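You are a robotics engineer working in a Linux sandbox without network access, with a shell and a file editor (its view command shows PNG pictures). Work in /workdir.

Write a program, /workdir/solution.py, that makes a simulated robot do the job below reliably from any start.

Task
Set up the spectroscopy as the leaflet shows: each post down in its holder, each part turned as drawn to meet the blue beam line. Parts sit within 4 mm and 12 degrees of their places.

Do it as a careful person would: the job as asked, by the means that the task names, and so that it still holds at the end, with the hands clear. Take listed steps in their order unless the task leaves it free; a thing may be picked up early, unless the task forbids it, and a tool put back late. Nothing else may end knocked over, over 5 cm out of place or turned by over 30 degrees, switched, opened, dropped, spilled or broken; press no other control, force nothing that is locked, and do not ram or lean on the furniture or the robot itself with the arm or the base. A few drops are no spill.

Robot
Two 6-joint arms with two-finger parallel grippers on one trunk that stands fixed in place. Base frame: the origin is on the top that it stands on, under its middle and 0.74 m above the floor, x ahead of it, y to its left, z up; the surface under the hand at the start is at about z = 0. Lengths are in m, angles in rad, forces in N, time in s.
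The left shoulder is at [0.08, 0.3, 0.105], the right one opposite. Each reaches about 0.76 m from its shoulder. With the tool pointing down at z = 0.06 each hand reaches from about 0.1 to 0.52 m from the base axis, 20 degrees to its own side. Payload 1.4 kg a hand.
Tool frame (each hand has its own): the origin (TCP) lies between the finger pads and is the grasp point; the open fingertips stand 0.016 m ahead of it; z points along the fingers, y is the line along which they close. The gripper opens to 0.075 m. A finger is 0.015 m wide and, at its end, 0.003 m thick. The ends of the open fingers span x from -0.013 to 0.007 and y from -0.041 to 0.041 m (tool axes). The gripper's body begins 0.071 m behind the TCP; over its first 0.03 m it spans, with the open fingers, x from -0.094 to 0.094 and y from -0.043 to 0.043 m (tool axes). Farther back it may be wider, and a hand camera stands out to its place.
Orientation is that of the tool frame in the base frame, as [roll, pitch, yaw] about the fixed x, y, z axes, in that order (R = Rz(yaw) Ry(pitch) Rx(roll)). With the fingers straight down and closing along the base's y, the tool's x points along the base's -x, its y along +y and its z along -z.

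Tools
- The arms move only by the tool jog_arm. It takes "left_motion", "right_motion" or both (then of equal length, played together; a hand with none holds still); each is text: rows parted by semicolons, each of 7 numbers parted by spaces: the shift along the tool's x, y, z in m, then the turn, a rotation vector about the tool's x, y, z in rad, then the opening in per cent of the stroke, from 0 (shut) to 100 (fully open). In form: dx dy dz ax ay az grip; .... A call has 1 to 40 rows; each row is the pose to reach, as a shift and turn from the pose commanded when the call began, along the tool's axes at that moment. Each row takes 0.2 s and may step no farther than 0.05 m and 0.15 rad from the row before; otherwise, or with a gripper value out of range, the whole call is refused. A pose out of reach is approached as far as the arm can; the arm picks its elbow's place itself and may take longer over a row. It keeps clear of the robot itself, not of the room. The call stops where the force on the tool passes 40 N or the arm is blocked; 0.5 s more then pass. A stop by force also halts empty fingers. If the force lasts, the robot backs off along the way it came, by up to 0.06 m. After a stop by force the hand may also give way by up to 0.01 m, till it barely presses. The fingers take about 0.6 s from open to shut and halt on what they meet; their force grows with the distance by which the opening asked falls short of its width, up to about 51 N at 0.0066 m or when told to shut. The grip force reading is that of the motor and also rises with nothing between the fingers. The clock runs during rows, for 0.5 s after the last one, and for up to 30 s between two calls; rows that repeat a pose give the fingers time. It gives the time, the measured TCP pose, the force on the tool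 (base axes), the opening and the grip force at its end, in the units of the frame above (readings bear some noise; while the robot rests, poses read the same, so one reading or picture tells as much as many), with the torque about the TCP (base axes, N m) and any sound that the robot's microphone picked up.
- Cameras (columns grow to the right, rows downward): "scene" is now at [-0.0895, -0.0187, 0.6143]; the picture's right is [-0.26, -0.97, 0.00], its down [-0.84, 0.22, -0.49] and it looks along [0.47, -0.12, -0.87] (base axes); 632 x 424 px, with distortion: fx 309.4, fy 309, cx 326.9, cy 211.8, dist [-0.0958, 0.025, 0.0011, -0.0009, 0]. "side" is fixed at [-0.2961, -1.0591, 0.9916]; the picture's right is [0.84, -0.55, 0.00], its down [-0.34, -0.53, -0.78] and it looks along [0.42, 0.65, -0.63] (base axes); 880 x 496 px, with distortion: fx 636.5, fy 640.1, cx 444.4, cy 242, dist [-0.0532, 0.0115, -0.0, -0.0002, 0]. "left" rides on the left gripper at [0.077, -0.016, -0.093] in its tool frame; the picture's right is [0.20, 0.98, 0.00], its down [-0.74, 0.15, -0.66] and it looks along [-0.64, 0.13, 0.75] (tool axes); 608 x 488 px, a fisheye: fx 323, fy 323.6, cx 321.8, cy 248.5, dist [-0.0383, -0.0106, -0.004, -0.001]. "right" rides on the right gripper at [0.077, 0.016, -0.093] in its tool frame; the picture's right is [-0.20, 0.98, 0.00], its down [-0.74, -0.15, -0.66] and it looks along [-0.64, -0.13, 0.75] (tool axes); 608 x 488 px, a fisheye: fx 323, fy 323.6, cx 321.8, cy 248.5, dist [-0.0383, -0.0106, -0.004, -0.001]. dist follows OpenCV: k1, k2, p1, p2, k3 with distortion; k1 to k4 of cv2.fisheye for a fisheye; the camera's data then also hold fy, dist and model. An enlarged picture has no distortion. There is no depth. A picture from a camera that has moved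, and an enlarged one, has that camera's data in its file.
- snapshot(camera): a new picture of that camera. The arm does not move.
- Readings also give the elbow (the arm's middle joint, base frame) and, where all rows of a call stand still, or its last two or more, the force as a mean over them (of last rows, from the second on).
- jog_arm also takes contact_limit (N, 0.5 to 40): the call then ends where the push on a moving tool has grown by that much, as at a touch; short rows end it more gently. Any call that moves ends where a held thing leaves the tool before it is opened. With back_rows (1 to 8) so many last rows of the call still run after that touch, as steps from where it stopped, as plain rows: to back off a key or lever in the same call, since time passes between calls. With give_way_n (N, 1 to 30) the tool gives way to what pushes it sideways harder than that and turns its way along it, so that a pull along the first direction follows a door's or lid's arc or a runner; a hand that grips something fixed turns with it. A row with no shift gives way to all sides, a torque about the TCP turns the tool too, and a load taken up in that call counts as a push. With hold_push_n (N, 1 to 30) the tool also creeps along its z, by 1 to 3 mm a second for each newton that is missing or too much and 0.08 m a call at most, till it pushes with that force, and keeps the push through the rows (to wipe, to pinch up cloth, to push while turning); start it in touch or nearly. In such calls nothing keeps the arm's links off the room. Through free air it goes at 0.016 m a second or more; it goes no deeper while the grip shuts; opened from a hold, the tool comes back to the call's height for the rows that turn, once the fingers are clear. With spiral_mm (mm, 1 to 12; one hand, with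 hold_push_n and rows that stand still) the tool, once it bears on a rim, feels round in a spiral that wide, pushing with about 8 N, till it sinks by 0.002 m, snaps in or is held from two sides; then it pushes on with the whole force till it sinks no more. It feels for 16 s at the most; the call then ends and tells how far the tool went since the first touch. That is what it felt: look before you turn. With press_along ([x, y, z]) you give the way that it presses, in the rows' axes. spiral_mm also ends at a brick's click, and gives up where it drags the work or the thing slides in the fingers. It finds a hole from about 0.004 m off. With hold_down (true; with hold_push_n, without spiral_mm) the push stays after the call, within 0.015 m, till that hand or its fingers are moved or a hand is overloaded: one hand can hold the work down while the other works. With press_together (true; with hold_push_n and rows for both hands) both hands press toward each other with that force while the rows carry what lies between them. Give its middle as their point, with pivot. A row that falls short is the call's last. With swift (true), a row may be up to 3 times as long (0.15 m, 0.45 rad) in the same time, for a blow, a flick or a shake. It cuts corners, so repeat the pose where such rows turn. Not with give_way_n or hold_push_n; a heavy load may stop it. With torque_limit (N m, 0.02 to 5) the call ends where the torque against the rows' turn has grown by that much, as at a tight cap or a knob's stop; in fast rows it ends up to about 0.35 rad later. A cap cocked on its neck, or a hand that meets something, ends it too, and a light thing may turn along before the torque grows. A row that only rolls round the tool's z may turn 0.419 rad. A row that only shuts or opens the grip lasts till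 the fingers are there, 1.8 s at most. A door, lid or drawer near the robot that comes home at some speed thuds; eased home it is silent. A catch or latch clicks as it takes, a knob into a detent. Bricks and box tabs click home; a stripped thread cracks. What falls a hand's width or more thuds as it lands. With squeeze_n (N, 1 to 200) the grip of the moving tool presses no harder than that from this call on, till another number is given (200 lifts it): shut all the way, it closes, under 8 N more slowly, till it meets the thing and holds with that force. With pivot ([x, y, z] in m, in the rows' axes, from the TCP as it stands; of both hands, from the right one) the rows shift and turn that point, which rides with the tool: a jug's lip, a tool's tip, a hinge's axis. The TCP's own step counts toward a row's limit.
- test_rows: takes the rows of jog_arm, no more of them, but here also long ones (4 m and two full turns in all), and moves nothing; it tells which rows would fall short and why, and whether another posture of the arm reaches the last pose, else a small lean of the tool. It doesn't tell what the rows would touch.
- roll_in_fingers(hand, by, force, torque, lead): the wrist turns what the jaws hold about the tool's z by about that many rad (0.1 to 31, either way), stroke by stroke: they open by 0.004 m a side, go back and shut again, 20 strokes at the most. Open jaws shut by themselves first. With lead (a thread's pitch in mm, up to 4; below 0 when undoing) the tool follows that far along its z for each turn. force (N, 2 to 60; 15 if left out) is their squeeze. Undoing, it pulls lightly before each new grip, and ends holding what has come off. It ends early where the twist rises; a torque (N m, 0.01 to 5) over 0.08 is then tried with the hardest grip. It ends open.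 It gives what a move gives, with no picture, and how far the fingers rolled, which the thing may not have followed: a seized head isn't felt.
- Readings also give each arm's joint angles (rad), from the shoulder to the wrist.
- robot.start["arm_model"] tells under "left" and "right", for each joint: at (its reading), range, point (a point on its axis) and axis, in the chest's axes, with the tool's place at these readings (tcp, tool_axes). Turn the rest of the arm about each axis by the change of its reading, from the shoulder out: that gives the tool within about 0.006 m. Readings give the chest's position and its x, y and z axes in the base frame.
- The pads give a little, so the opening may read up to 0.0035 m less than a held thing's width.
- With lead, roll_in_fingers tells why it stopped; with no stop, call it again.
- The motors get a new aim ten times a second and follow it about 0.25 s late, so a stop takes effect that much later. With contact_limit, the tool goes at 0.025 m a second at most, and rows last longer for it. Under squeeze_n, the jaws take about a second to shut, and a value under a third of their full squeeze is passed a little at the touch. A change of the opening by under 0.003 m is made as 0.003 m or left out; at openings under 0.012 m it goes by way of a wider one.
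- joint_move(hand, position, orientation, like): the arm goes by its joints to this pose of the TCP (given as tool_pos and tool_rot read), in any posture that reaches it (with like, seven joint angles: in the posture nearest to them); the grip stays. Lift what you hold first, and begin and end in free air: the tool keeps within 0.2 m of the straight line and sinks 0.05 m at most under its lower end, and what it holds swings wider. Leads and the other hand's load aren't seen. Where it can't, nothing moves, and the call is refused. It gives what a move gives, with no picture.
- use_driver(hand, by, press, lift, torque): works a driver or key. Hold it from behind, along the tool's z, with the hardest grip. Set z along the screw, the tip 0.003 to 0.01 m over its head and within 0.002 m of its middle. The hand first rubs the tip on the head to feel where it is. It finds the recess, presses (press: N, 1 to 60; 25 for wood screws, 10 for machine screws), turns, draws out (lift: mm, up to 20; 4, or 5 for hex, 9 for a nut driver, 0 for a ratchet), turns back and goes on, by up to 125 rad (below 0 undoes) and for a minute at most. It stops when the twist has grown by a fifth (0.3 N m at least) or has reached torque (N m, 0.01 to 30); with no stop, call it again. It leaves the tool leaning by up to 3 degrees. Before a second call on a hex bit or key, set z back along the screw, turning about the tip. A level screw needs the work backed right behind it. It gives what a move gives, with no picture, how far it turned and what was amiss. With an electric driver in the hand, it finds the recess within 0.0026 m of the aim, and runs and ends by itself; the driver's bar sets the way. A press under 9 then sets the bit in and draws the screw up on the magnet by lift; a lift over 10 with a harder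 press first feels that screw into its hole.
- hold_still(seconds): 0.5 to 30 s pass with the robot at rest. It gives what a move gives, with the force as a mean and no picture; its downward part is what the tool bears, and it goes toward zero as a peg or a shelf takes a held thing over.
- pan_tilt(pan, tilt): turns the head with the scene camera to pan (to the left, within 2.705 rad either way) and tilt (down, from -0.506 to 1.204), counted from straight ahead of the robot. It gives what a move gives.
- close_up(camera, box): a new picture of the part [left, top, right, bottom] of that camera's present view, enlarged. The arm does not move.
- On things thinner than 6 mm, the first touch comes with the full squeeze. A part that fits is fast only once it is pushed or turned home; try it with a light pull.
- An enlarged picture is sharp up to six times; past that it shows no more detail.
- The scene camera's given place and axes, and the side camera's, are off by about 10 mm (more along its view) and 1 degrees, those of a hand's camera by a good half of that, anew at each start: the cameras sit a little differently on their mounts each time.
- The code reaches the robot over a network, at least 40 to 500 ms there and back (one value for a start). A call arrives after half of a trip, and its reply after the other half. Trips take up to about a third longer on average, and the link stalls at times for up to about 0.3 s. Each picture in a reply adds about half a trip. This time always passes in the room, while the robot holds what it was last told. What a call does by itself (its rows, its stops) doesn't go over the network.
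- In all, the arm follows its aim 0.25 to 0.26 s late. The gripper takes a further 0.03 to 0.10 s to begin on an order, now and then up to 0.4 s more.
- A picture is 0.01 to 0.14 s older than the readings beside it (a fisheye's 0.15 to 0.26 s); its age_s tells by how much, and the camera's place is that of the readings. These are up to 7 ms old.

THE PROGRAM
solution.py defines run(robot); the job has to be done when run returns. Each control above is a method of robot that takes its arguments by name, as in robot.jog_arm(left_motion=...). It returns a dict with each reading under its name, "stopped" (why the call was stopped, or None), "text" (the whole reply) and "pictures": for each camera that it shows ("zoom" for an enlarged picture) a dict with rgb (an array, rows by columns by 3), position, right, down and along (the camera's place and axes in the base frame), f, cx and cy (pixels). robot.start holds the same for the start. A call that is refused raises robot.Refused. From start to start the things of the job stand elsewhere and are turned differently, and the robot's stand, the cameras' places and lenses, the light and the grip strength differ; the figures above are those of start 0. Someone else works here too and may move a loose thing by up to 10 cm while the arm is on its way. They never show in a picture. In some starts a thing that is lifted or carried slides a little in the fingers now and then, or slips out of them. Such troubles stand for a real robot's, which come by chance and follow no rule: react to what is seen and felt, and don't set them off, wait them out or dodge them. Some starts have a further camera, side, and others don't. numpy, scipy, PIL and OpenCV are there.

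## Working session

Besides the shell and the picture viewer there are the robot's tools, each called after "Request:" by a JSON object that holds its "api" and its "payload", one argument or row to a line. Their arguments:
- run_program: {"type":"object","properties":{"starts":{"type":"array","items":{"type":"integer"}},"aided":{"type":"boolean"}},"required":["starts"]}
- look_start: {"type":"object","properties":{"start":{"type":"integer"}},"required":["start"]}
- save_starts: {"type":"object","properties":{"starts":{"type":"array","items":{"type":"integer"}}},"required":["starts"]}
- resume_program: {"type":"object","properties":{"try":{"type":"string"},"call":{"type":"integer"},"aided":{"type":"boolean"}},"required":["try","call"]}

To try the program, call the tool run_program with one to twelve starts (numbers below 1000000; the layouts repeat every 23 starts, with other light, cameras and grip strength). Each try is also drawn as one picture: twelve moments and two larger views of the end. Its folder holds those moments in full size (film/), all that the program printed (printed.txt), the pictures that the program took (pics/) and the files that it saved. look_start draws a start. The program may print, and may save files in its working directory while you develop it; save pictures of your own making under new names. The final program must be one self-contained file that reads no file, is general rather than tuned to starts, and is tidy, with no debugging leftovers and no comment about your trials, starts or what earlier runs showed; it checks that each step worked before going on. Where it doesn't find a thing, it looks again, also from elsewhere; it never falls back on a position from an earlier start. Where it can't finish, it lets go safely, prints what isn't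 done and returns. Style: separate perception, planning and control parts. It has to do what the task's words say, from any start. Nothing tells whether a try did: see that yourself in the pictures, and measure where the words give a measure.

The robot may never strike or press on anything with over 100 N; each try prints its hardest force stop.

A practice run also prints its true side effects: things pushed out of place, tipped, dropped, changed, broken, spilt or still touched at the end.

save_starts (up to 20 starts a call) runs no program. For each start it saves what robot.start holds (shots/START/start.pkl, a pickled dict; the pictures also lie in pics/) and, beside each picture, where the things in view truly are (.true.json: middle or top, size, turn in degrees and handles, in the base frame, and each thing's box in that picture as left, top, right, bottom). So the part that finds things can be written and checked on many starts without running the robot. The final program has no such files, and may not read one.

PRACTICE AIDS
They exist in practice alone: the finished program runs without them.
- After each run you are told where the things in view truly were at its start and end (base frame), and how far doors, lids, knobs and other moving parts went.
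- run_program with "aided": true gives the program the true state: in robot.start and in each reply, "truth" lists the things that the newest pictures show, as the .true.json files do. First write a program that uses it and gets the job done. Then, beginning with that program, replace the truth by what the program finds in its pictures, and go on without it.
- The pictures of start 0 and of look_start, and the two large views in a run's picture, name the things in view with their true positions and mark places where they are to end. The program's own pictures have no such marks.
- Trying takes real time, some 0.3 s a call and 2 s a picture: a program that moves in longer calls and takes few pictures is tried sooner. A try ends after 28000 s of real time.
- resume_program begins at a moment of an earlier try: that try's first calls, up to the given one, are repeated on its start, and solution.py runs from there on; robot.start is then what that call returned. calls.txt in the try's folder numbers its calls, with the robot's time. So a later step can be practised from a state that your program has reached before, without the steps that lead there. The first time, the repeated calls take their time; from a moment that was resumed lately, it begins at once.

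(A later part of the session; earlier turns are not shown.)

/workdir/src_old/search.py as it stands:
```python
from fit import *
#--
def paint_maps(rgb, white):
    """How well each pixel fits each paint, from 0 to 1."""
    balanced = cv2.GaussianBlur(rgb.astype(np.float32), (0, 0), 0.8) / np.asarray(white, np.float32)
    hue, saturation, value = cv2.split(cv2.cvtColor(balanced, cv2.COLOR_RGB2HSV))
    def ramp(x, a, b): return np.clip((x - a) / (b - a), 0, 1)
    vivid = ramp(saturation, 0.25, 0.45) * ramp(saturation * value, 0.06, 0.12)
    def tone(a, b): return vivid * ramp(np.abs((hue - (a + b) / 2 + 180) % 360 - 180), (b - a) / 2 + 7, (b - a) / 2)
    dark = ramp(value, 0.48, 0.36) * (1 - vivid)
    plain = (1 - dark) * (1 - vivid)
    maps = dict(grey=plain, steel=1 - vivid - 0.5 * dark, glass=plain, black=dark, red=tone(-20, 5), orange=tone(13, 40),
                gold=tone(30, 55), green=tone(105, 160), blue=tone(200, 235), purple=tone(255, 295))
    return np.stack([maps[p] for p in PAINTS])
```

```bash
cd /workdir; cat src/view.py src/fit.py src/search.py
```

```text
from shape import *
#--
# ======================================================================
# Perception, part 1: pictures and their cameras
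# ======================================================================

PLUS = cv2.getStructuringElement(cv2.MORPH_CROSS, (3, 3))


class View:
    """One picture with its lens and the pose of its camera."""

    def __init__(self, picture):
        self.rgb = np.ascontiguousarray(picture["rgb"])
        self.size = self.rgb.shape[1::-1]
        self.focal = np.array([picture["f"], picture.get("fy", picture["f"])], float)
        self.centre = np.array([picture["cx"], picture["cy"]], float) - 0.5
        self.lens = picture.get("model") if picture.get("dist") is not None else None
        self.dist = np.asarray(picture["dist"], float) if self.lens else None
        left, _, right = np.linalg.svd(np.array([picture[k] for k in ("right", "down", "along")], float).T)
        self.stated = pose(picture["position"], left @ right)
        self.pose = self.stated
        self.maps, self.open_maps, self.open = {}, {}, np.ones(self.rgb.shape[:2], np.float32)

    def pixels(self, local):
        """Pixels of points given in the camera's frame."""
        x, y, z = local[..., 0], local[..., 1], local[..., 2]
        k = self.dist
        if self.lens == "fisheye":
            r = np.hypot(x, y) + 1e-12
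            t = np.minimum(np.arctan2(r, z), 1.45)
            t2 = t * t
            scale = t * (1 + t2 * (k[0] + t2 * (k[1] + t2 * (k[2] + t2 * k[3])))) / r
            x, y = x * scale, y * scale
        else:
            z = np.maximum(z, 1e-3)
            x, y = x / z, y / z
            if self.lens:
                r2 = np.minimum(x * x + y * y, 4.0)
                scale = 1 + r2 * (k[0] + r2 * (k[1] + r2 * k[4]))
                x, y = (x * scale + 2 * k[2] * x * y + k[3] * (r2 + 2 * x * x),
                        y * scale + k[2] * (r2 + 2 * y * y) + 2 * k[3] * x * y)
        return np.stack([x, y], -1) * self.focal + self.centre

    def project(self, points):
        return self.pixels(apply(inverse(self.pose), points))

    def rays(self, pixels):
        """Unit directions of pixels, in the world."""
        flat = np.asarray(pixels, float).reshape(-1, 1, 2)
        matrix = np.array([[self.focal[0], 0, self.centre[0]], [0, self.focal[1], self.centre[1]], [0, 0, 1]])
        if self.lens == "fisheye":
            xy = cv2.fisheye.undistortPoints(flat, matrix, self.dist)
        else:
            xy = cv2.undistortPointsIter(flat, matrix, self.dist, None, None, (cv2.TERM_CRITERIA_COUNT, 20, 0))
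        local = unit(np.c_[xy.reshape(-1, 2), np.ones(len(flat))])
        return (local @ self.pose[:3, :3].T).reshape(np.shape(pixels)[:-1] + (3,))

    def on_level(self, pixels, height):
        """World points at a given height that the pixels show."""
        rays = self.rays(pixels)
        return self.pose[:3, 3] + rays * ((height - self.pose[2, 3]) / np.minimum(rays[..., 2:], -1e-3))

    def inside(self, pixels, border=2):
        return np.all((pixels >= border) & (pixels <= np.array(self.size) - 1 - border), axis=-1)

    def scale(self, point):
        """Pixels per metre at a point."""
        return self.focal[0] / np.linalg.norm(point - self.pose[:3, 3], axis=-1)

    @cached_property
    def balanced(self):
        """Colours as shares of the table's white."""
        width, height = self.size
        grid = np.mgrid[4:width:8, 4:height:8].reshape(2, -1).T
        spots, smooth = self.on_level(grid, 0.0), cv2.GaussianBlur(self.rgb.astype(np.float32), (0, 0), 0.8)
        on_table = (np.abs(spots[:, 0] - 0.33) < 0.33) & (np.abs(spots[:, 1]) < 0.7)
        colours = sample(smooth, grid[on_table] if on_table.sum() > 300 else grid) + 1
        bright = colours[colours.min(1) >= 0.45 * np.percentile(colours.min(1), 90)]
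        unclipped = bright[bright.max(1) < 248] if (bright.max(1) < 248).mean() > 0.05 else bright
        tint = np.median(unclipped / unclipped.mean(1, keepdims=True), axis=0)
        white = tint * np.percentile((colours / tint).max(1), 90)
        return np.where(smooth.min(2, keepdims=True) > 240, 1, smooth / white).astype(np.float32)

    @cached_property
    def edges(self):
        return edge_tensor(self.rgb, 1.0)

    def coarse(self, factor):
        """Maps of edges in eight directions and of the paints, that many times smaller."""
        def shrunk(image):
            return cv2.resize(image, None, fx=1 / factor, fy=1 / factor, interpolation=cv2.INTER_AREA)

        if factor not in self.maps:
            tensor, floor = edge_tensor(shrunk(self.rgb), 0.7)
            lines = []
            for angle in np.arange(8, dtype=np.float32) * np.float32(np.pi / 8):
                strength = np.maximum(across(tensor, np.cos(angle), np.sin(angle)) - floor / 2, 0)
                lines.append(cv2.dilate(strength / (strength + floor + 0.01), PLUS))
            clutter = cv2.GaussianBlur(np.mean(lines, axis=0), (0, 0), 3)
            lines = [cv2.GaussianBlur(line, (0, 0), 0.7) - 0.5 * clutter for line in lines]
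            self.maps[factor] = (120 * np.concatenate([lines, paint_fits(shrunk(self.balanced))])).astype(np.int8)
        if factor not in self.open_maps:
            self.open_maps[factor] = np.pad(self.maps[factor] * (shrunk(self.open) > 0.5), ((0, 0), (1, 1), (1, 1)))
        return self.open_maps[factor]

    def leave_out(self, clouds):
        """From now on, searches pass over the outlines of these clouds of points, and no others."""
        self.open, self.open_maps = np.ones_like(self.open), {}
        for cloud in clouds:
            if apply(inverse(self.pose), cloud)[:, 2].min() > 0.01:
                hull = cv2.convexHull(np.clip(self.project(cloud), -3000, 3000).round().astype(np.int32))
                cv2.fillConvexPoly(self.open, hull, 0)
        self.open = cv2.erode(self.open, PLUS)


def sample(image, pixels):
    """Bilinear values of an image at pixels (..., 2)."""
    flat = np.asarray(pixels, np.float32).reshape(-1, 2)
    grid = np.zeros(((len(flat) // 512 + 1) * 512, 2), np.float32)
    grid[:len(flat)] = flat
    values = cv2.remap(image, grid.reshape(-1, 512, 2), None, cv2.INTER_LINEAR, borderMode=cv2.BORDER_REPLICATE)
    return values.reshape((-1,) + image.shape[2:])[:len(flat)].reshape(np.shape(pixels)[:-1] + image.shape[2:])


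def edge_tensor(rgb, blur):
    """Products of the colour gradients, and the strength up to which an edge may be mere grain."""
    image = cv2.GaussianBlur(np.log(rgb.astype(np.float32) + 25), (0, 0), blur)
    grey = image.mean(2, keepdims=True)
    image = grey + 1.5 * (image - grey)
    dx, dy = (cv2.Scharr(image, -1, *way, scale=blur / 32) for way in ((1, 0), (0, 1)))
    tensor = np.stack([(dx * dx).sum(2), (dx * dy).sum(2), (dy * dy).sum(2)], -1)
    strength = (tensor[..., 0] + tensor[..., 2])[::3, ::3]
    return tensor, 1.5 * float(np.sqrt(np.percentile(np.r_[strength[strength > 1e-9], 0], 40))) + 0.004


def across(tensor, nx, ny):
    """Strength of an edge whose normal is (nx, ny)."""
    normal = tensor[..., 0] * nx * nx + 2 * tensor[..., 1] * nx * ny + tensor[..., 2] * ny * ny
    return np.sqrt(np.maximum(3.5 * normal - 2.5 * (tensor[..., 0] + tensor[..., 2]), 0))


def ramp(value, start, end):
    return np.clip((value - start) / (end - start), 0, 1)


def paint_fits(colours):
    """How well balanced colours (rows, columns, 3) fit each of the paints, from 0 to 1."""
    hue, saturation, value = cv2.split(cv2.cvtColor(colours, cv2.COLOR_RGB2HSV))
    vivid = ramp(saturation, 0.25, 0.45) * ramp(saturation * value, 0.06, 0.12)
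    dark = ramp(value, 0.48, 0.36) * (1 - vivid)
    plain = (1 - dark) * (1 - vivid)
    fits = dict(grey=plain, steel=1 - vivid - 0.5 * dark, glass=plain, black=dark)
    for paint, (low, high) in dict(red=(-20, 5), orange=(13, 40), gold=(30, 55), green=(105, 160),
                                   blue=(200, 235), purple=(255, 295)).items():
        off = np.abs(wrap(hue - (low + high) / 2, 360)) - (high - low) / 2
        fits[paint] = vivid * ramp(off, 7, 0)
    return np.stack([fits[paint] for paint in PAINTS])
from view import *
from body import *
#--
# ======================================================================
# Perception, part 2: fitting a shape to a picture
# ======================================================================

def hidden(view, points, blockers):
    """Which points lie outside the picture or behind one of the blockers (things, or rows of balls)."""
    eye = view.pose[:3, 3]
    result = ~view.inside(view.project(points))
    rays, depth = unit(points - eye), np.linalg.norm(points - eye, axis=1)
    for blocker in blockers:
        is_thing = isinstance(blocker, Thing)
        balls = np.r_[blocker.centre, blocker.shape.radius + MM][None] if is_thing else blocker
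        along = np.clip(rays @ (balls[:, :3] - eye).T, 0, depth[:, None])
        distance = ((balls[:, :3] - eye) ** 2).sum(1) - 2 * along * (rays @ (balls[:, :3] - eye).T) + along ** 2
        behind = (distance < balls[:, 3] ** 2).any(1) & ~result
        if is_thing and behind.any():
            back = inverse(blocker.pose)
            behind[behind] = blocker.shape.hides(apply(back, points[behind]), apply(back, eye), blocker.halo)
        result |= behind
    return result


class EdgeMatches:
    """For each edge point of a shape in sight, the picture's edges along its normal."""

    def __init__(self, view, shape, where, reach, blockers):
        numbers, contour = shape.seen_edges(apply(inverse(where), view.pose[:3, 3]))
        points = apply(where, shape.edge[numbers])
        pixels = view.project(points)
        tangent = view.project(points + MM * shape.edge_along[numbers] @ where[:3, :3].T) - pixels
        length = np.minimum(np.linalg.norm(tangent, axis=1) / (MM * view.scale(points)), 1)
        weight = length * np.where(contour, 1.0, 0.6 * shape.edge_sharp[numbers])
        keep = (length > 0.2) & ~hidden(view, points, blockers)
        self.in_sight = weight[keep].sum() / (weight.sum() + 1e-9)
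        self.points, self.pixels, self.weight = shape.edge[numbers[keep]], pixels[keep], weight[keep]
        self.normal = unit(tangent[keep])[:, ::-1] * (1, -1)
        tensor, floor = view.edges
        steps = np.arange(-np.ceil(reach) - 1, np.ceil(reach) + 1.1)
        spots = self.pixels[:, None] + steps[:, None] * self.normal[:, None]
        profile = across(sample(tensor, spots), self.normal[:, :1], self.normal[:, 1:])
        before, here, after = profile[:, :-2], profile[:, 1:-1], profile[:, 2:]
        peak = np.maximum(np.where((here > before) & (here >= after), here, 0) - floor, 0)
        bend = np.maximum(2 * here - before - after, 1e-9)
        self.offset = steps[1:-1] + np.clip(0.5 * (after - before) / bend, -0.5, 0.5)
        self.clear, self.strong = peak / (peak + floor), peak / (peak + 0.08)

    def share_met(self, spread, at=0.0):
        met = (self.clear * np.exp(-0.5 * ((self.offset - at) / spread) ** 2)).max(1, initial=0)
        return float(met @ self.weight / (self.weight.sum() + 1e-9))


def pose_error(where, reference, middle):
    """Shift of a shape's middle and its turn, from a reference pose, in the world's axes."""
    return np.r_[apply(where, middle) - apply(reference, middle), turn_vector(where[:3, :3] @ reference[:3, :3].T)]


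def belief(reference, shifts, turns, axes=np.eye(3)):
    """A pose that is expected, with its information matrix from the spreads along and about the axes."""
    frame = np.kron(np.eye(2), axes)
    return reference, frame @ np.diag(np.r_[shifts * np.ones(3), turns * np.ones(3)] ** -2.0) @ frame.T


def fit_pose(view, shape, where, beliefs, blockers, reach=4 * MM):
    """Moves a shape till its edges lie on the picture's. Gives the pose and its information matrix."""
    first = max(reach * view.scale(apply(where, shape.middle)), 2.5)
    for pixel_reach in np.r_[np.geomspace(first, 2, 2 + int(np.log(first / 2) / 0.45)), 2]:
        matches = EdgeMatches(view, shape, where, pixel_reach, blockers)
        spread = pixel_reach / 2.5
        for _ in range(3):
            centre, points = apply(where, shape.middle), apply(where, matches.points)
            pixels = view.project(points + 1e-4 * np.r_[[np.zeros(3)], np.eye(3)][:, None])
            slope = (((pixels[1:] - pixels[0]) * matches.normal).sum(2) / 1e-4).T
            slope = np.c_[slope, np.cross(points - centre, slope)]
            miss = matches.offset - ((pixels[0] - matches.pixels) * matches.normal).sum(1, keepdims=True)
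            vote = (matches.clear * (0.15 + matches.strong) * np.exp(-0.5 * (miss / spread) ** 2)) ** 2
            total = vote.sum(1) + 1e-12
            weight = 0.5 * matches.weight * np.sqrt(total) / (np.sqrt(total) + 0.15) / (1 + spread ** 2)
            information = slope.T @ (slope * weight[:, None])
            pull = slope.T @ (weight * (vote * miss).sum(1) / total)
            for reference, strength in beliefs:
                information = information + strength
                pull = pull - strength @ pose_error(where, reference, shape.middle)
            step = np.linalg.solve(information + np.diag([3e3] * 3 + [5] * 3), pull)
            where = shifted(turned_about(where, centre, turn(step[3:])), step[:3])
    return where, information


def likeness(view, shape, where, blockers):
    """How well the picture bears a pose out, from 0 to 1, and the share of the shape that is in sight."""
    spread = np.clip(0.5 * MM * view.scale(apply(where, shape.middle)), 0.8, 2.0)
    matches = EdgeMatches(view, shape, where, 6 * spread, blockers)
    chance = np.mean([matches.share_met(spread, at * spread) for at in (-5, -3.5, 3.5, 5)])
    edges = max(matches.share_met(spread) - 0.6 * chance, 0) / (1 - 0.6 * chance)
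    numbers, slant = shape.seen_skin(apply(inverse(where), view.pose[:3, 3]))
    points = apply(where, shape.skin[numbers])
    weight = slant * PAINT_WEIGHTS[shape.skin_paint[numbers]] * ~hidden(view, points, blockers)
    fits = paint_fits(sample(view.balanced, view.project(points))[None])[shape.skin_paint[numbers], 0,
                                                                         np.arange(len(numbers))]
    paint = float(fits @ weight / (weight.sum() + 1e-9))
    return edges * paint * ramp(matches.in_sight, 0.05, 0.3), matches.in_sight
from fit import *
#--
# ======================================================================
# Perception, part 3: searching a picture for a shape
# ======================================================================

def scan(view, shape, turns, spot, grain, steps=7):
    """Tries a shape, lying in each of the turns, at places round a spot on its level.

    Gives (score, pose) for the best place of each turn."""
    turns, eye = np.asarray(turns), view.pose[:3, 3]
    origins = np.c_[spot[:2] - (turns @ shape.middle)[:, :2], spot[2] - (turns[:, 2] @ shape.corners.T).min(1)]
    glances = [shape.glance(rotation.T @ (eye - origin)) for rotation, origin in zip(turns, origins)]
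    edges, faces = (np.array(column) for column in zip(*glances))
    count, back = edges.shape[1], turns.swapaxes(1, 2)
    points = np.concatenate([shape.edge[edges], shape.skin[faces]], 1) @ back + origins[:, None]
    factor = max(1.0, 1.3 ** round(np.log(0.5 * grain * view.scale(points.mean((0, 1)))) / np.log(1.3)))
    maps = view.coarse(factor)
    pixels, by_x, by_y = ((view.project(points + grain * axis) + 0.5) / factor + 1 for axis in (0, X, Y))
    tangent = (view.project(points[:, :count] + MM * shape.edge_along[edges] @ back) + 0.5) / factor + 1
    tangent -= pixels[:, :count]
    direction = np.round(np.arctan2(-tangent[..., 0], tangent[..., 1]) * 8 / np.pi).astype(int) % 8
    layer = np.c_[direction, 8 + shape.skin_paint[faces]] * maps[0].size
    shifts = np.mgrid[-steps:steps + 1, -steps:steps + 1].reshape(2, -1).astype(np.float32)
    index = layer[..., None].astype(np.int32)
    for k, stride, size in ((0, 1, maps.shape[2]), (1, maps.shape[2], maps.shape[1])):
        slopes = np.stack([by_x[..., k] - pixels[..., k], by_y[..., k] - pixels[..., k], pixels[..., k]], -1)
        places = slopes.astype(np.float32) @ np.r_[shifts, np.ones_like(shifts[:1])]
        index = index + np.clip(places, 0, size - 1).astype(np.int32) * np.int32(stride)
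    values = maps.ravel().take(index)
    scores = np.maximum(values[:, :count].mean(1, np.float32), 0) * values[:, count:].mean(1, np.float32) / 120 ** 2
    best = scores.argmax(1)
    return [(scores[k, b], pose(origins[k] + grain * np.r_[shifts[:, b], 0], turns[k])) for k, b in enumerate(best)]


def best_guesses(guesses, shape, twins, count):
    """The best of the scored poses, leaving out those close to a better one."""
    kept = []
    for guess in sorted(guesses, key=lambda g: -g[0])[:40 * count]:
        errors = [pose_error(guess[1] @ twin, other[1], shape.middle) for other in kept for twin in twins]
        if all(np.linalg.norm(e[:3]) > 0.2 * shape.radius or np.linalg.norm(e[3:]) > 0.4 for e in errors):
            kept.append(guess)
            if len(kept) == count:
                break
    return kept


def shows_paint(view, paint, points, radius):
    """Whether the picture has some of that paint (None: some edges) within a radius of each point."""
    maps, reach = view.coarse(1.3 ** 2), radius * view.scale(points) / 1.3 ** 2
    found = maps[8 + PAINTS.index(paint)] > 70 if paint else maps[:8].max(0) > 40
    sums, pixels = cv2.integral(found.astype(np.uint8)), view.project(points) / 1.3 ** 2 + 1
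    (left, top), (right, bottom) = (np.clip(pixels + s * reach[:, None], 0, found.shape[::-1]).astype(int).T
                                    for s in SIGNS)
    area = sums[bottom, right] - sums[top, right] - sums[bottom, left] + sums[top, left]
    return area * (radius / reach) ** 2 > 60 * MM ** 2


def board_dots(view, board):
    """Pixels of the dark dots seen on and about the board, found in a picture as from above."""
    grid = np.mgrid[-140:141:1 / 1.5, -180:181:1 / 1.5][::-1] * MM
    pixels = view.project(apply(board, np.stack([*grid, np.full_like(grid[0], DOTS[0, 2])], -1)))
    flat = sample(np.log(view.rgb.astype(np.float32).mean(2) + 8), pixels)
    disc = cv2.getStructuringElement(cv2.MORPH_ELLIPSE, (17, 17))
    depth = cv2.morphologyEx(cv2.GaussianBlur(flat, (0, 0), 1), cv2.MORPH_CLOSE, disc) - flat
    stats = cv2.connectedComponentsWithStats(((depth > 0.22) & view.inside(pixels)).astype(np.uint8))[2]
    dots = []
    for x, y, width, height, area in stats[1:]:
        if max(25, 0.6 * width * height) < area < 130 and max(width, height) < min(16, 1.6 * min(width, height)):
            patch = np.s_[max(y - 1, 0):y + height + 1, max(x - 1, 0):x + width + 1]
            weight = 1 - np.exp(-depth[patch])
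            weight = np.maximum(weight - 0.3 * weight.max(), 0)[..., None]
            dots.append((pixels[patch] * weight).sum((0, 1)) / weight.sum())
    return np.reshape(dots, (-1, 2))


def fit_dots(view, board, reach=7 * MM, least=12, spreads=(0.03, 0.1)):
    """The board's pose in the camera's frame and the middle of the dots that gave it, or None."""
    dots, start = board_dots(view, board), inverse(view.pose) @ board
    if len(dots) < least:
        return None
    tree, local = cKDTree(dots), start
    for tolerance in (reach, 0.6 * reach, 2.5 * MM, 1.2 * MM, 0.7 * MM):
        points = apply(local, DOTS)
        distance, nearest = tree.query(view.pixels(points))
        met = distance < np.maximum(tolerance * view.focal[0] / np.linalg.norm(points, axis=1), 0.8)
        if met.sum() < least:
            return None
        middle = DOTS[met].mean(0)

        def moved(x):
            return start @ pose(middle) @ nudge(x) @ pose(-middle)

        def misses(x):
            pixels = view.pixels(apply(moved(x), DOTS[met]))
            return np.r_[(pixels - dots[nearest[met]]).ravel(), 0.3 * x / np.repeat(spreads, 3)]

        local = moved(least_squares(misses, np.zeros(6), loss="soft_l1", f_scale=0.5, x_scale=[0.1] * 3 + [1] * 3,
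                                    max_nfev=12).x)
    on_board = np.all(np.abs(apply(inverse(board), view.on_level(dots, DOTS[0, 2]))[:, :2]) < (0.15, 0.11), axis=1)
    return (local, middle) if met.sum() > 0.45 * on_board.sum() else None
```

```bash
cd /workdir; cat src/world.py src/calib.py src/arm.py
```

```text
from search import *
#--
# ======================================================================
# Perception, part 4: what stands on the table, and where
# ======================================================================

IN_STAND, ON_CELL_REST = 4 * MM, 7.5 * MM
LEVELS = (0.0, IN_STAND, ON_CELL_REST, 12 * MM, BOARD_TOP, 26 * MM, HOLDER_FLOOR)
TABLE_AREA = ((-0.1, 0.72), (-0.8, 0.8))
SURE = 0.48


class World:
    def __init__(self, feet):
        self.feet = [Thing(ARM_FOOT, pose(foot), halo=5 * MM) for foot in feet]
        self.plate, self.holders, self.stands, self.leaflet, self.parts = None, [], [], [], []
        self.trodden = []

    @property
    def board(self):
        return self.plate.pose

    def put_board(self, where):
        self.plate = Thing(PLATE, where)
        self.holders = [Thing(HOLDER, where @ pose((*seat, 0))) for seat in HOLDERS]

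    def things(self, but=()):
        plates = [self.plate] if self.plate else []
        return [thing for thing in plates + self.holders + self.stands + self.leaflet + self.feet + self.parts
                if thing not in but]

    def under(self, part):
        """The things that a part lies on or in."""
        foot = part.centre * (1, 1, 0) + Z * lowest(part.shape, part.pose)
        return [thing for thing in self.things(but=[part])
                if thing.shape.distances(apply(inverse(thing.pose), foot[None]))[0] < 4 * MM and thing.centre[2] < part.centre[2]]

    def levels(self, kind, where):
        """Heights on which a part in about this pose could rest."""
        centre, on_post = apply(where, kind.shape.centre_of_mass), kind.has_post and where[2, 2] > 0.95
        for support in [self.plate] + self.stands:
            if np.all(np.abs(apply(inverse(support.pose), centre)[:2]) < support.shape.high[:2]):
                levels = [support.shape.high[2]]
                if support is self.plate:
                    near = min(np.linalg.norm((holder.pose - where)[:2, 3]) for holder in self.holders) < 12 * MM
                    return [HOLDER_FLOOR] if near and on_post else levels
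                if support.shape is STANDS[2]:
                    return [ON_CELL_REST] if kind.name == "cell" else levels
                return levels + [IN_STAND] * bool(on_post)
        return [0.0]


def lowest(shape, where):
    return apply(where, shape.corners)[:, 2].min()


def grid_over(area, step):
    (x0, x1), (y0, y1) = area
    return np.array([(x, y, 0) for x in np.arange(x0 + step / 2, x1 + step / 2, step)
                     for y in np.arange(y0 + step / 2, y1 + step / 2, step)])


def area_round(point, reach):
    return [(value - reach, value + reach) for value in point[:2]]


def best_views(views, points, radius):
    """For each point the number of the view that shows its surroundings best, or -1."""
    rooms = []
    for view in views:
        pixels, scale = view.project(points), view.scale(points)
        room = np.minimum(pixels, view.size - pixels).min(1) / scale
        rooms.append(np.where(room > 0, np.minimum(room / radius, 1) ** 2 * scale + room, 0))
    return np.where(np.max(rooms, axis=0) > 0, np.argmax(rooms, axis=0), -1)


def guesses_in(views, shape, paint, turns, area, grain, blockers, twins, count):
    """The likeliest poses of a shape in an area of the table, each with the view that shows it best."""
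    spots = grid_over(area, 14 * grain)
    height = np.mean([(rotation @ shape.middle)[2] - lowest(shape, pose(rotation=rotation)) for rotation in turns])
    numbers, guesses = best_views(views, spots + height * Z, shape.radius + 7 * grain), []
    for number, view in enumerate(views):
        own = spots[numbers == number]
        if len(own):
            own = own[shows_paint(view, paint, own + height * Z, 7 * grain + 0.5 * shape.radius)]
            for spot in own[~hidden(view, own + (height + 0.04) * Z, blockers)]:
                for first in range(0, len(turns), 100):
                    guesses += scan(view, shape, turns[first:first + 100], spot, grain)
    guesses = [where for _, where in best_guesses(guesses, shape, twins, count)]
    middles = np.reshape([apply(where, shape.middle) for where in guesses], (-1, 3))
    return [(views[n], where) for n, where in zip(best_views(views, middles, shape.radius), guesses) if n >= 0]


def find_fixture(views, shape, paint, turns, area, grain, blockers, slack):
    """Score and pose of something that stands flat on the table."""
    found = [(0.0, None)]
    for view, where in guesses_in(views, shape, paint, turns, area, grain, [], [np.eye(4)], 5):
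        flat = belief(where, (0.03, 0.03, slack), (slack, slack, 0.5))
        where = fit_pose(view, shape, where, [flat], blockers, 1.4 * grain)[0]
        found.append((likeness(view, shape, where, blockers)[0], where))
    return max(found, key=lambda pair: pair[0])


def flattened(where):
    return pose(where[:3, 3] * (1, 1, 0), turn(Z * heading(where)))


def ball_clouds(balls):
    return [ball[:3] + ball[3] * np.r_[SLAB_NORMALS, -SLAB_NORMALS] for ball in balls]


def find_fixtures(world, views, robot_balls):
    """Finds the leaflet and the stands, which the hands have to keep clear of."""
    turns = [turn(Z * angle) for angle in np.arange(-0.3, 0.31, 0.05)]
    score, where = find_fixture(views, LEAFLET, None, turns, ((0.47, 0.7), (-0.55, 0.55)), 9 * MM, [robot_balls], 2 * MM)
    world.leaflet = [Thing(LEAFLET, flattened(where))] if score > 0.1 else []
    world.stands = []
    for shape in STANDS:
        things, grain = world.things(), max(3 * MM, shape.radius / 18)
        for view in views:
            view.leave_out(ball_clouds(robot_balls) + [cloud for thing in things for cloud in thing.clouds()])
        score, where = find_fixture(views, shape, "black", spins(30, np.pi), ((0.05, 0.68), (-0.75, 0.75)), grain,
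                                    things + [robot_balls], 2 * MM)
        if score > 0.1:
            world.stands.append(Thing(shape, flattened(where)))


def settle_guess(world, view, kind, where, blockers):
    """Fits a guessed pose on each level that could bear it. Gives the best score and the part."""
    shape, eye, fits = kind.shape, view.pose[:3, 3], []
    ray = eye - apply(where, shape.middle)
    starts = [(level, shifted(where, ray * (level - lowest(shape, where)) / ray[2])) for level in LEVELS]
    for start in [p for level, p in starts if np.abs(np.subtract(world.levels(kind, p), level)).min() < 1e-4] or [where]:
        fit = fit_pose(view, shape, start, [belief(start, (0.01, 0.01, 1.5 * MM), (0.02, 0.02, 0.3))], blockers)
        fits.append((likeness(view, shape, fit[0], blockers)[0], *fit))
    best = max(fits, key=lambda fit: fit[0])
    if best[0] > 0.08:
        fit = fit_pose(view, shape, best[1], [belief(best[1], (0.01, 0.01, 5 * MM), 0.25)], blockers, 6 * MM)
        best = max(best, (0.88 * likeness(view, shape, fit[0], blockers)[0], *fit), key=lambda fit: fit[0])
    part = Thing(shape, best[1], kind)
    part.information = best[2]
    return best[0], part


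def overlaps(part, others):
    """Whether a part would stand where one of the other things is."""
    points = apply(part.pose, part.shape.skin[::5])
    return any(np.linalg.norm(part.centre - other.centre) < 0.4 * (part.shape.radius + other.shape.radius)
               or (other.shape.distances(apply(inverse(other.pose), points)) < -MM).mean() > 0.1 for other in others)


def turns_of(kind, thoroughness):
    """Orientations to try: the usual ways to stand, then the other ways, then any."""
    if thoroughness < 2:
        rests = kind.other_rests if thoroughness else kind.usual_rests
    else:
        heights = 1 - (2 * np.arange(40) + 1) / 40
        rests = [turn_between(np.r_[np.sqrt(1 - h * h) * np.array([np.cos(2.4 * k), np.sin(2.4 * k)]), h], Z)
                 for k, h in enumerate(heights)]
    count = 16 if thoroughness == 2 else 28
    return [spin @ rest for rest in rests
            for spin in (spins(count // kind.fold, 2 * np.pi / kind.fold) if abs(rest[2, 2]) > 0.99 else spins(count))]


def search_parts(world, views, kind, wanted, blockers, area=TABLE_AREA, thoroughness=0):
    """Scored finds of a kind of part that are not among the world's parts yet, the best first."""
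    turns, things = turns_of(kind, thoroughness), world.things()
    if not turns:
        return []
    lookalikes = world.parts + (world.holders + world.feet if kind.paint in (None, "black") else [])
    clouds = [cloud for thing in lookalikes for cloud in thing.clouds()]
    for blocker in blockers:
        clouds += blocker.clouds() if isinstance(blocker, Thing) else ball_clouds(blocker)
    for view in views:
        view.leave_out(clouds)
    guesses = guesses_in(views, kind.shape, kind.paint, turns, area, 3 * MM, world.leaflet, kind.symmetries,
                         3 + 3 * wanted + 4 * thoroughness)
    finds = []
    for score, part in sorted((settle_guess(world, view, kind, where, things + blockers) for view, where in guesses),
                              key=lambda find: -find[0]):
        if not overlaps(part, world.parts + world.feet + [other for _, other in finds]):
            finds.append((score, part))
    return finds


def loosened(information, shift, twist):
    return np.linalg.inv(np.linalg.inv(information + np.eye(6)) + np.diag(np.repeat([shift, twist], 3) ** 2))


def refit(view, part, blockers, shift=3 * MM):
    """Fits a part anew in another picture, whose camera may be off by shift.

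    Gives the score, the share in sight and the part as it is seen now."""
    expected = (part.pose, loosened(part.information, shift, 0.006))
    again = Thing(part.shape, part.pose, part.kind)
    again.pose, again.information = fit_pose(view, part.shape, part.pose, [expected], blockers, 2 * shift + MM)
    return *likeness(view, part.shape, again.pose, blockers), again


def missing_kinds(world):
    """How many of each kind of part are not known, coloured kinds first, as they are easiest to tell."""
    kinds = sorted(KINDS.values(), key=lambda kind: kind.paint in (None, "black"))
    counts = [sum(name == kind.name for _, name, _, _ in STEPS) - sum(part.kind is kind for part in world.parts)
              for kind in kinds]
    return [(kind, count) for kind, count in zip(kinds, counts) if count > 0]


def find_missing(world, searched, standpoints, thoroughness, area=TABLE_AREA):
    """Adds the missing parts that one standpoint shows beyond doubt, or that two of them agree on.

    A standpoint is a list of views from one place, with what blocks their sight."""
    for views, blockers in searched:
        for kind, count in missing_kinds(world):
            for score, part in search_parts(world, views, kind, count, blockers, area, thoroughness)[:count + 2]:
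                seconds = []
                for other_views, other_blockers in standpoints if score > 0.15 else []:
                    number = best_views(other_views, part.centre[None], part.shape.radius)[0]
                    if other_views is not views and number >= 0 and other_views[number].scale(part.centre) > 550:
                        seconds.append(refit(other_views[number], part, world.things() + other_blockers))
                second, _, again = max((s for s in seconds if s[1] > 0.3), key=lambda s: s[0], default=(0, 0, part))
                trace('cand', kind.name, thoroughness, score, second, part)
                if count and (score > SURE or (second > 0.22 and score + second > 0.6)):
                    world.parts.append(again if second > 0.22 else part)
                    count -= 1
from world import *
#--
# ======================================================================
# Perception, part 5: calibrating the cameras and the arms on the board's dots
# ======================================================================

# Corners of a finger's outline as its camera sees it, in mm, y counted from the pad.
FINGER_OUTLINE = np.array([(6.5, 22.8, -48.5), (6.7, 7.45, -12.4), (6.7, 2.5, 14.8), (5.9, 0, 14.8), (-6, -0.3, 13.3),
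                           (-45.4, 1.9, -30.9)]) * MM


def calibrate_head(views, board):
    """Gives the error of the scene camera's mount and the board's pose, or None."""
    for reach in (9 * MM, 4 * MM):
        sightings = [(view, *fit) for view in views if (fit := fit_dots(view, board, reach))]
        if not sightings:
            return None

        def misses(x):
            flat = pose((*x[6:8], 0), turn(Z * x[8]))
            return np.concatenate([x[:6] / 0.012] + [
                pose_error(view.stated @ nudge(x) @ local, flat, middle) / np.repeat([0.5 * MM, 0.003], 3)
                for view, local, middle in sightings])

        x = least_squares(misses, np.r_[np.zeros(6), board[:2, 3], heading(board)], loss="soft_l1").x
        board = pose((*x[6:8], 0), turn(Z * x[8]))
        for view in views:
            view.pose = view.stated @ nudge(x)
    return nudge(x), board


def camera_from_fingers(views, opening, stated):
    """The pose of a hand's camera in the frame of its fingers, from their dark outline."""
    picture = np.percentile([view.rgb.mean(2) for view in views], 75, axis=0).astype(np.float32)
    picture = cv2.GaussianBlur(np.log(picture + 15), (0, 0), 0.8)
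    lines = [np.linspace(a, b, 2 * count + 1)[1::2]
             for a, b, count in zip(FINGER_OUTLINE, FINGER_OUTLINE[1:], (16, 12, 3, 3, 24))]
    ahead = np.concatenate([line + 0.01 * (line[-1] - line[0]) for line in lines])
    both = np.array([np.concatenate([(points + Y * opening / 2) * (1, sign, 1) for sign in SIGNS])
                     for points in (np.concatenate(lines), ahead)])

    def outline_at(x):
        pixels = views[0].pixels(apply(inverse(stated @ nudge(x)), both))
        return pixels[0], unit(pixels[1] - pixels[0])[:, ::-1] * (1, -1) * np.repeat([1, -1], len(ahead))[:, None]

    def contrast(x):
        pixels, outward = outline_at(x)
        return np.tanh(3 * (sample(picture, pixels + 4 * outward) - sample(picture, pixels - 4 * outward))).sum()

    x = max((np.r_[shift * MM, 0, 0, 0] for shift in np.mgrid[-12:13:2, -12:13:2, -21:22:3].reshape(3, -1).T),
            key=contrast)
    for reach in (8, 6, 4, 3, 2, 2):
        pixels, outward = outline_at(x)
        steps = np.arange(-reach - 1, reach + 1.1, 0.5)
        profile = sample(picture, pixels[:, None] + steps[:, None] * outward[:, None])
        rise = np.maximum(profile[:, 2:] - profile[:, :-2], 0)
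        offset = rise ** 3 @ steps[1:-1] / ((rise ** 3).sum(1) + 1e-9)
        weight = 2 * ramp(rise.max(1), 0, 0.15) / np.hypot(1, 3 * offset / reach)
        x = least_squares(lambda v: np.r_[weight * (((outline_at(v)[0] - pixels) * outward).sum(1) - offset),
                                          v / 0.006], x, x_scale=0.01).x
    return stated @ nudge(x)


class ArmModel:
    """Where the fingers and the camera of an arm truly are, given its joint readings.

    Its errors are a pose of the foot, joint offsets, a pose of the tool and the joints' play."""

    SPREADS = np.r_[[0.008] * 3, [0.015] * 3, [0.03] * 6, [1.2 * MM] * 3, [0.006] * 3, [0.0015] * 6]
    USUAL = np.r_[np.zeros(18), 0.003, 0, 0, 0, 0.0015, 0.0015]

    def __init__(self, chain, sign):
        self.chain, self.errors, self.sightings = chain, self.USUAL, []
        axes = np.array([(0.203 * sign, 0.979, 0), (-0.7386, 0.1535 * sign, -0.6565), (-0.6428, 0.1332 * sign, 0.7544)])
        place = np.array([77.4, -16.2 * sign, -93.6]) * MM
        self.camera = self.stated_camera = pose(place, Rotation.from_matrix(axes.T).as_matrix())

    def tool(self, q, slip=0.0, errors=None):
        x = self.errors if errors is None else errors
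        return nudge(x[:6]) @ self.chain.forward(q + x[6:12] - x[18:] * slip) @ nudge(x[12:18])

    def solve(self, tools, slip=0.0):
        """Joint readings at which the fingers are at these poses, and their margin to the limits."""
        x = self.errors
        return self.chain.solve(inverse(nudge(x[:6])) @ tools @ inverse(nudge(x[12:18])), x[6:12] - x[18:] * slip)

    def learn(self, q, slip, camera, point):
        """Takes in the camera's true pose, as found from dots round a point."""
        self.sightings.append((q, slip, camera, apply(inverse(camera), point)))
        q, slip, cameras, points = (np.array(column) for column in zip(*self.sightings[-60:]))
        spread = 0.5 * MM + 0.002 * np.linalg.norm(points, axis=1, keepdims=True)

        def misses(x):
            model = self.tool(q, slip, x) @ self.camera
            shift = ((model - cameras)[:, :3, :3] @ points[..., None])[..., 0] + (model - cameras)[:, :3, 3]
            twist = np.cross(cameras[:, :3, :3], model[:, :3, :3], axis=1).sum(2) / 2
            return np.r_[(x - self.USUAL) / self.SPREADS, np.c_[shift / spread, twist / (2 * spread)].ravel()]

        self.errors = least_squares(misses, self.errors, x_scale=self.SPREADS, loss="soft_l1", f_scale=2.5,
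                                    max_nfev=10).x
from calib import *
#--
# ======================================================================
# Control: one arm
# ======================================================================

class Trouble(Exception):
    """A step did not go as planned."""


class Lost(Trouble):
    """A part is not where it was thought to be."""


def slipped(slip, step):
    """State of the joints' friction (-1 to 1) after they turned by step."""
    way = np.sign(step)
    return way + (slip - way) * np.exp(-np.abs(step) / 0.003)


class Arm:
    """Moves an arm by joint angles, and commands ahead by what friction makes each joint trail."""

    def __init__(self, robot, side):
        self.robot, self.side = robot, side
        self.chain = Chain(robot.start["arm_model"][side], np.array(robot.start["chest position"]))
        self.model = ArmModel(self.chain, 1 if side == "left" else -1)
        self.trail = np.array([4.5, 11, 7, 8, 7, 7]) * 1e-3
        self.slip, self.opening = np.zeros(6), STROKE
        self.correction = np.eye(4)
        self.held = self.grasp = self.hold = self.hold_width = self.hold_information = None
        self.read(robot.start)
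        self.aim = self.q

    def read(self, reply):
        self.q = np.array(reply[self.side + "_joint angles"])[self.chain.used]
        self.width, self.force = reply[self.side + "_width"], np.array(reply[self.side + "_force"])
        return reply

    @property
    def tool(self):
        """True pose of the fingers."""
        return self.correction @ self.model.tool(self.q, self.slip)

    def solve(self, tools):
        return self.model.solve(inverse(self.correction) @ tools)

    def balls(self, q=None):
        """Balls that cover the arm and its hand, as it stands or at other joint angles."""
        q = self.q if q is None else q
        hand = moved_balls(self.model.tool(q), hand_balls(self.width, self.model.camera))
        return np.r_[arm_balls(self.chain, q), hand[hand[:, 3] > 0]]

    def look(self):
        """A new picture from the hand."""
        view = View(self.read(self.robot.snapshot(camera=self.side))["pictures"][self.side])
        view.pose = self.tool @ self.model.camera
        return view

    def fingers(self, q=None):
        tool = self.tool if q is None else self.model.tool(q)
        return [Thing(FINGERS[sign], tool @ pose(Y * sign * self.width / 2), halo=1.2 * MM) for sign in SIGNS]

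    def follow(self, path, pressing=False, **options):
        """Runs through joint angles. Unless pressing, the next move counts from where this one got to."""
        for first in range(0, len(path), 40):
            origin = inverse(self.chain.forward(self.aim + self.trail * self.slip))
            start, start_slip, rows = self.aim, self.slip, []
            for q in path[first:first + 40]:
                self.slip, self.aim = slipped(self.slip, q - self.aim), q
                row = origin @ self.chain.forward(q + self.trail * self.slip)
                rows.append(" ".join(f"{v:.5f}" for v in (*row[:3, 3], *turn_vector(row), 100 * self.opening / STROKE)))
            reply = self.read(self.robot.jog_arm(**{self.side + "_motion": ";".join(rows)}, **options))
            cut_short = bool(reply["stopped"]) or "out of reach" in reply["text"]
            trace('move', self, start, start_slip, path[first:first + 40], pressing, reply)
            if cut_short or not pressing:
                small = np.abs(np.subtract(path[first:first + 40], start)).max(0) < 0.015
                self.slip, self.aim = np.where(small, slipped(start_slip, self.q - start), self.slip), self.q
            if cut_short:
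                return False
        return True

    def paced(self, corners, pace):
        """Rows along straight lines through joint angles, easing in and out; pace 1 is the fastest."""
        corners = np.r_[[self.aim], corners]
        fine = np.concatenate([np.linspace(a, b, 10, endpoint=False) for a, b in zip(corners, corners[1:])]
                              + [corners[-1:]])
        tools = self.chain.forward(fine)
        effort = np.max([np.linalg.norm(np.diff(tools[:, :3, 3], axis=0), axis=1) / 0.034,
                         np.linalg.norm(np.diff(tools[:, :3, :3], axis=0), axis=(1, 2)) / (0.105 * np.sqrt(2)),
                         np.abs(np.diff(fine, axis=0)).max(1) / 0.105], axis=0) / pace
        length = np.r_[0, np.cumsum(effort + 1e-9)]
        steps = np.r_[0.5, np.ones(max(int(np.ceil(length[-1] - 1.25)), 0)), 0.5, 0.25]
        marks = np.cumsum(steps) * length[-1] / steps.sum()
        return np.transpose([np.interp(marks, length, angles) for angles in fine.T])

    def travel(self, corners, pace=1.0, **options):
        return self.follow(self.paced(corners, pace), **options)

    def along(self, tools, pace=0.3, **options):
        """Moves the fingers through poses, allowing for the play of the joints."""
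        tools = inverse(self.correction) @ np.array(tools)
        corners, margins = self.model.solve(tools, self.slip)
        corners = self.model.solve(tools, slipped(self.slip, corners - self.aim))[0]
        if margins.min() < -0.01 or np.abs(np.diff(np.r_[[self.aim], corners], axis=0)).max() > 1.0:
            raise Trouble("the arm can't follow the line")
        return self.travel(corners, pace, **options)

    def straight(self, target, pace=0.3, **options):
        start = self.correction @ self.model.tool(self.aim, self.slip)
        return self.along([blend(start, target, share) for share in np.linspace(0, 1, 6)[1:]], pace, **options)

    def settle(self, target, point, tolerance=0.5 * MM, tries=4):
        """Corrects the fingers' pose till a point that rides with them is where it should be."""
        for _ in range(tries):
            error = pose_error(self.tool, target, point)
            if np.linalg.norm(error[:3]) < tolerance and np.linalg.norm(error[3:]) < 25 * tolerance:
                break
            self.straight(target)

    def grip(self, opening, pressing=False, **options):
        self.opening = float(np.clip(opening, 0, STROKE))
        self.follow([self.aim] * 2, pressing, **options)

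    def wait_for_fingers(self):
        for _ in range(5):
            width = self.width
            self.follow([self.aim])
            if abs(self.width - width) < 0.4 * MM:
                break

    def check_hold(self):
        if self.held and self.width < min(self.hold_width - 6 * MM, 0.5 * self.hold_width):
            name, self.held.pose, self.held = self.held.kind.name, self.tool @ self.hold, None
            raise Lost(f"the {name} slipped out of the fingers")
```

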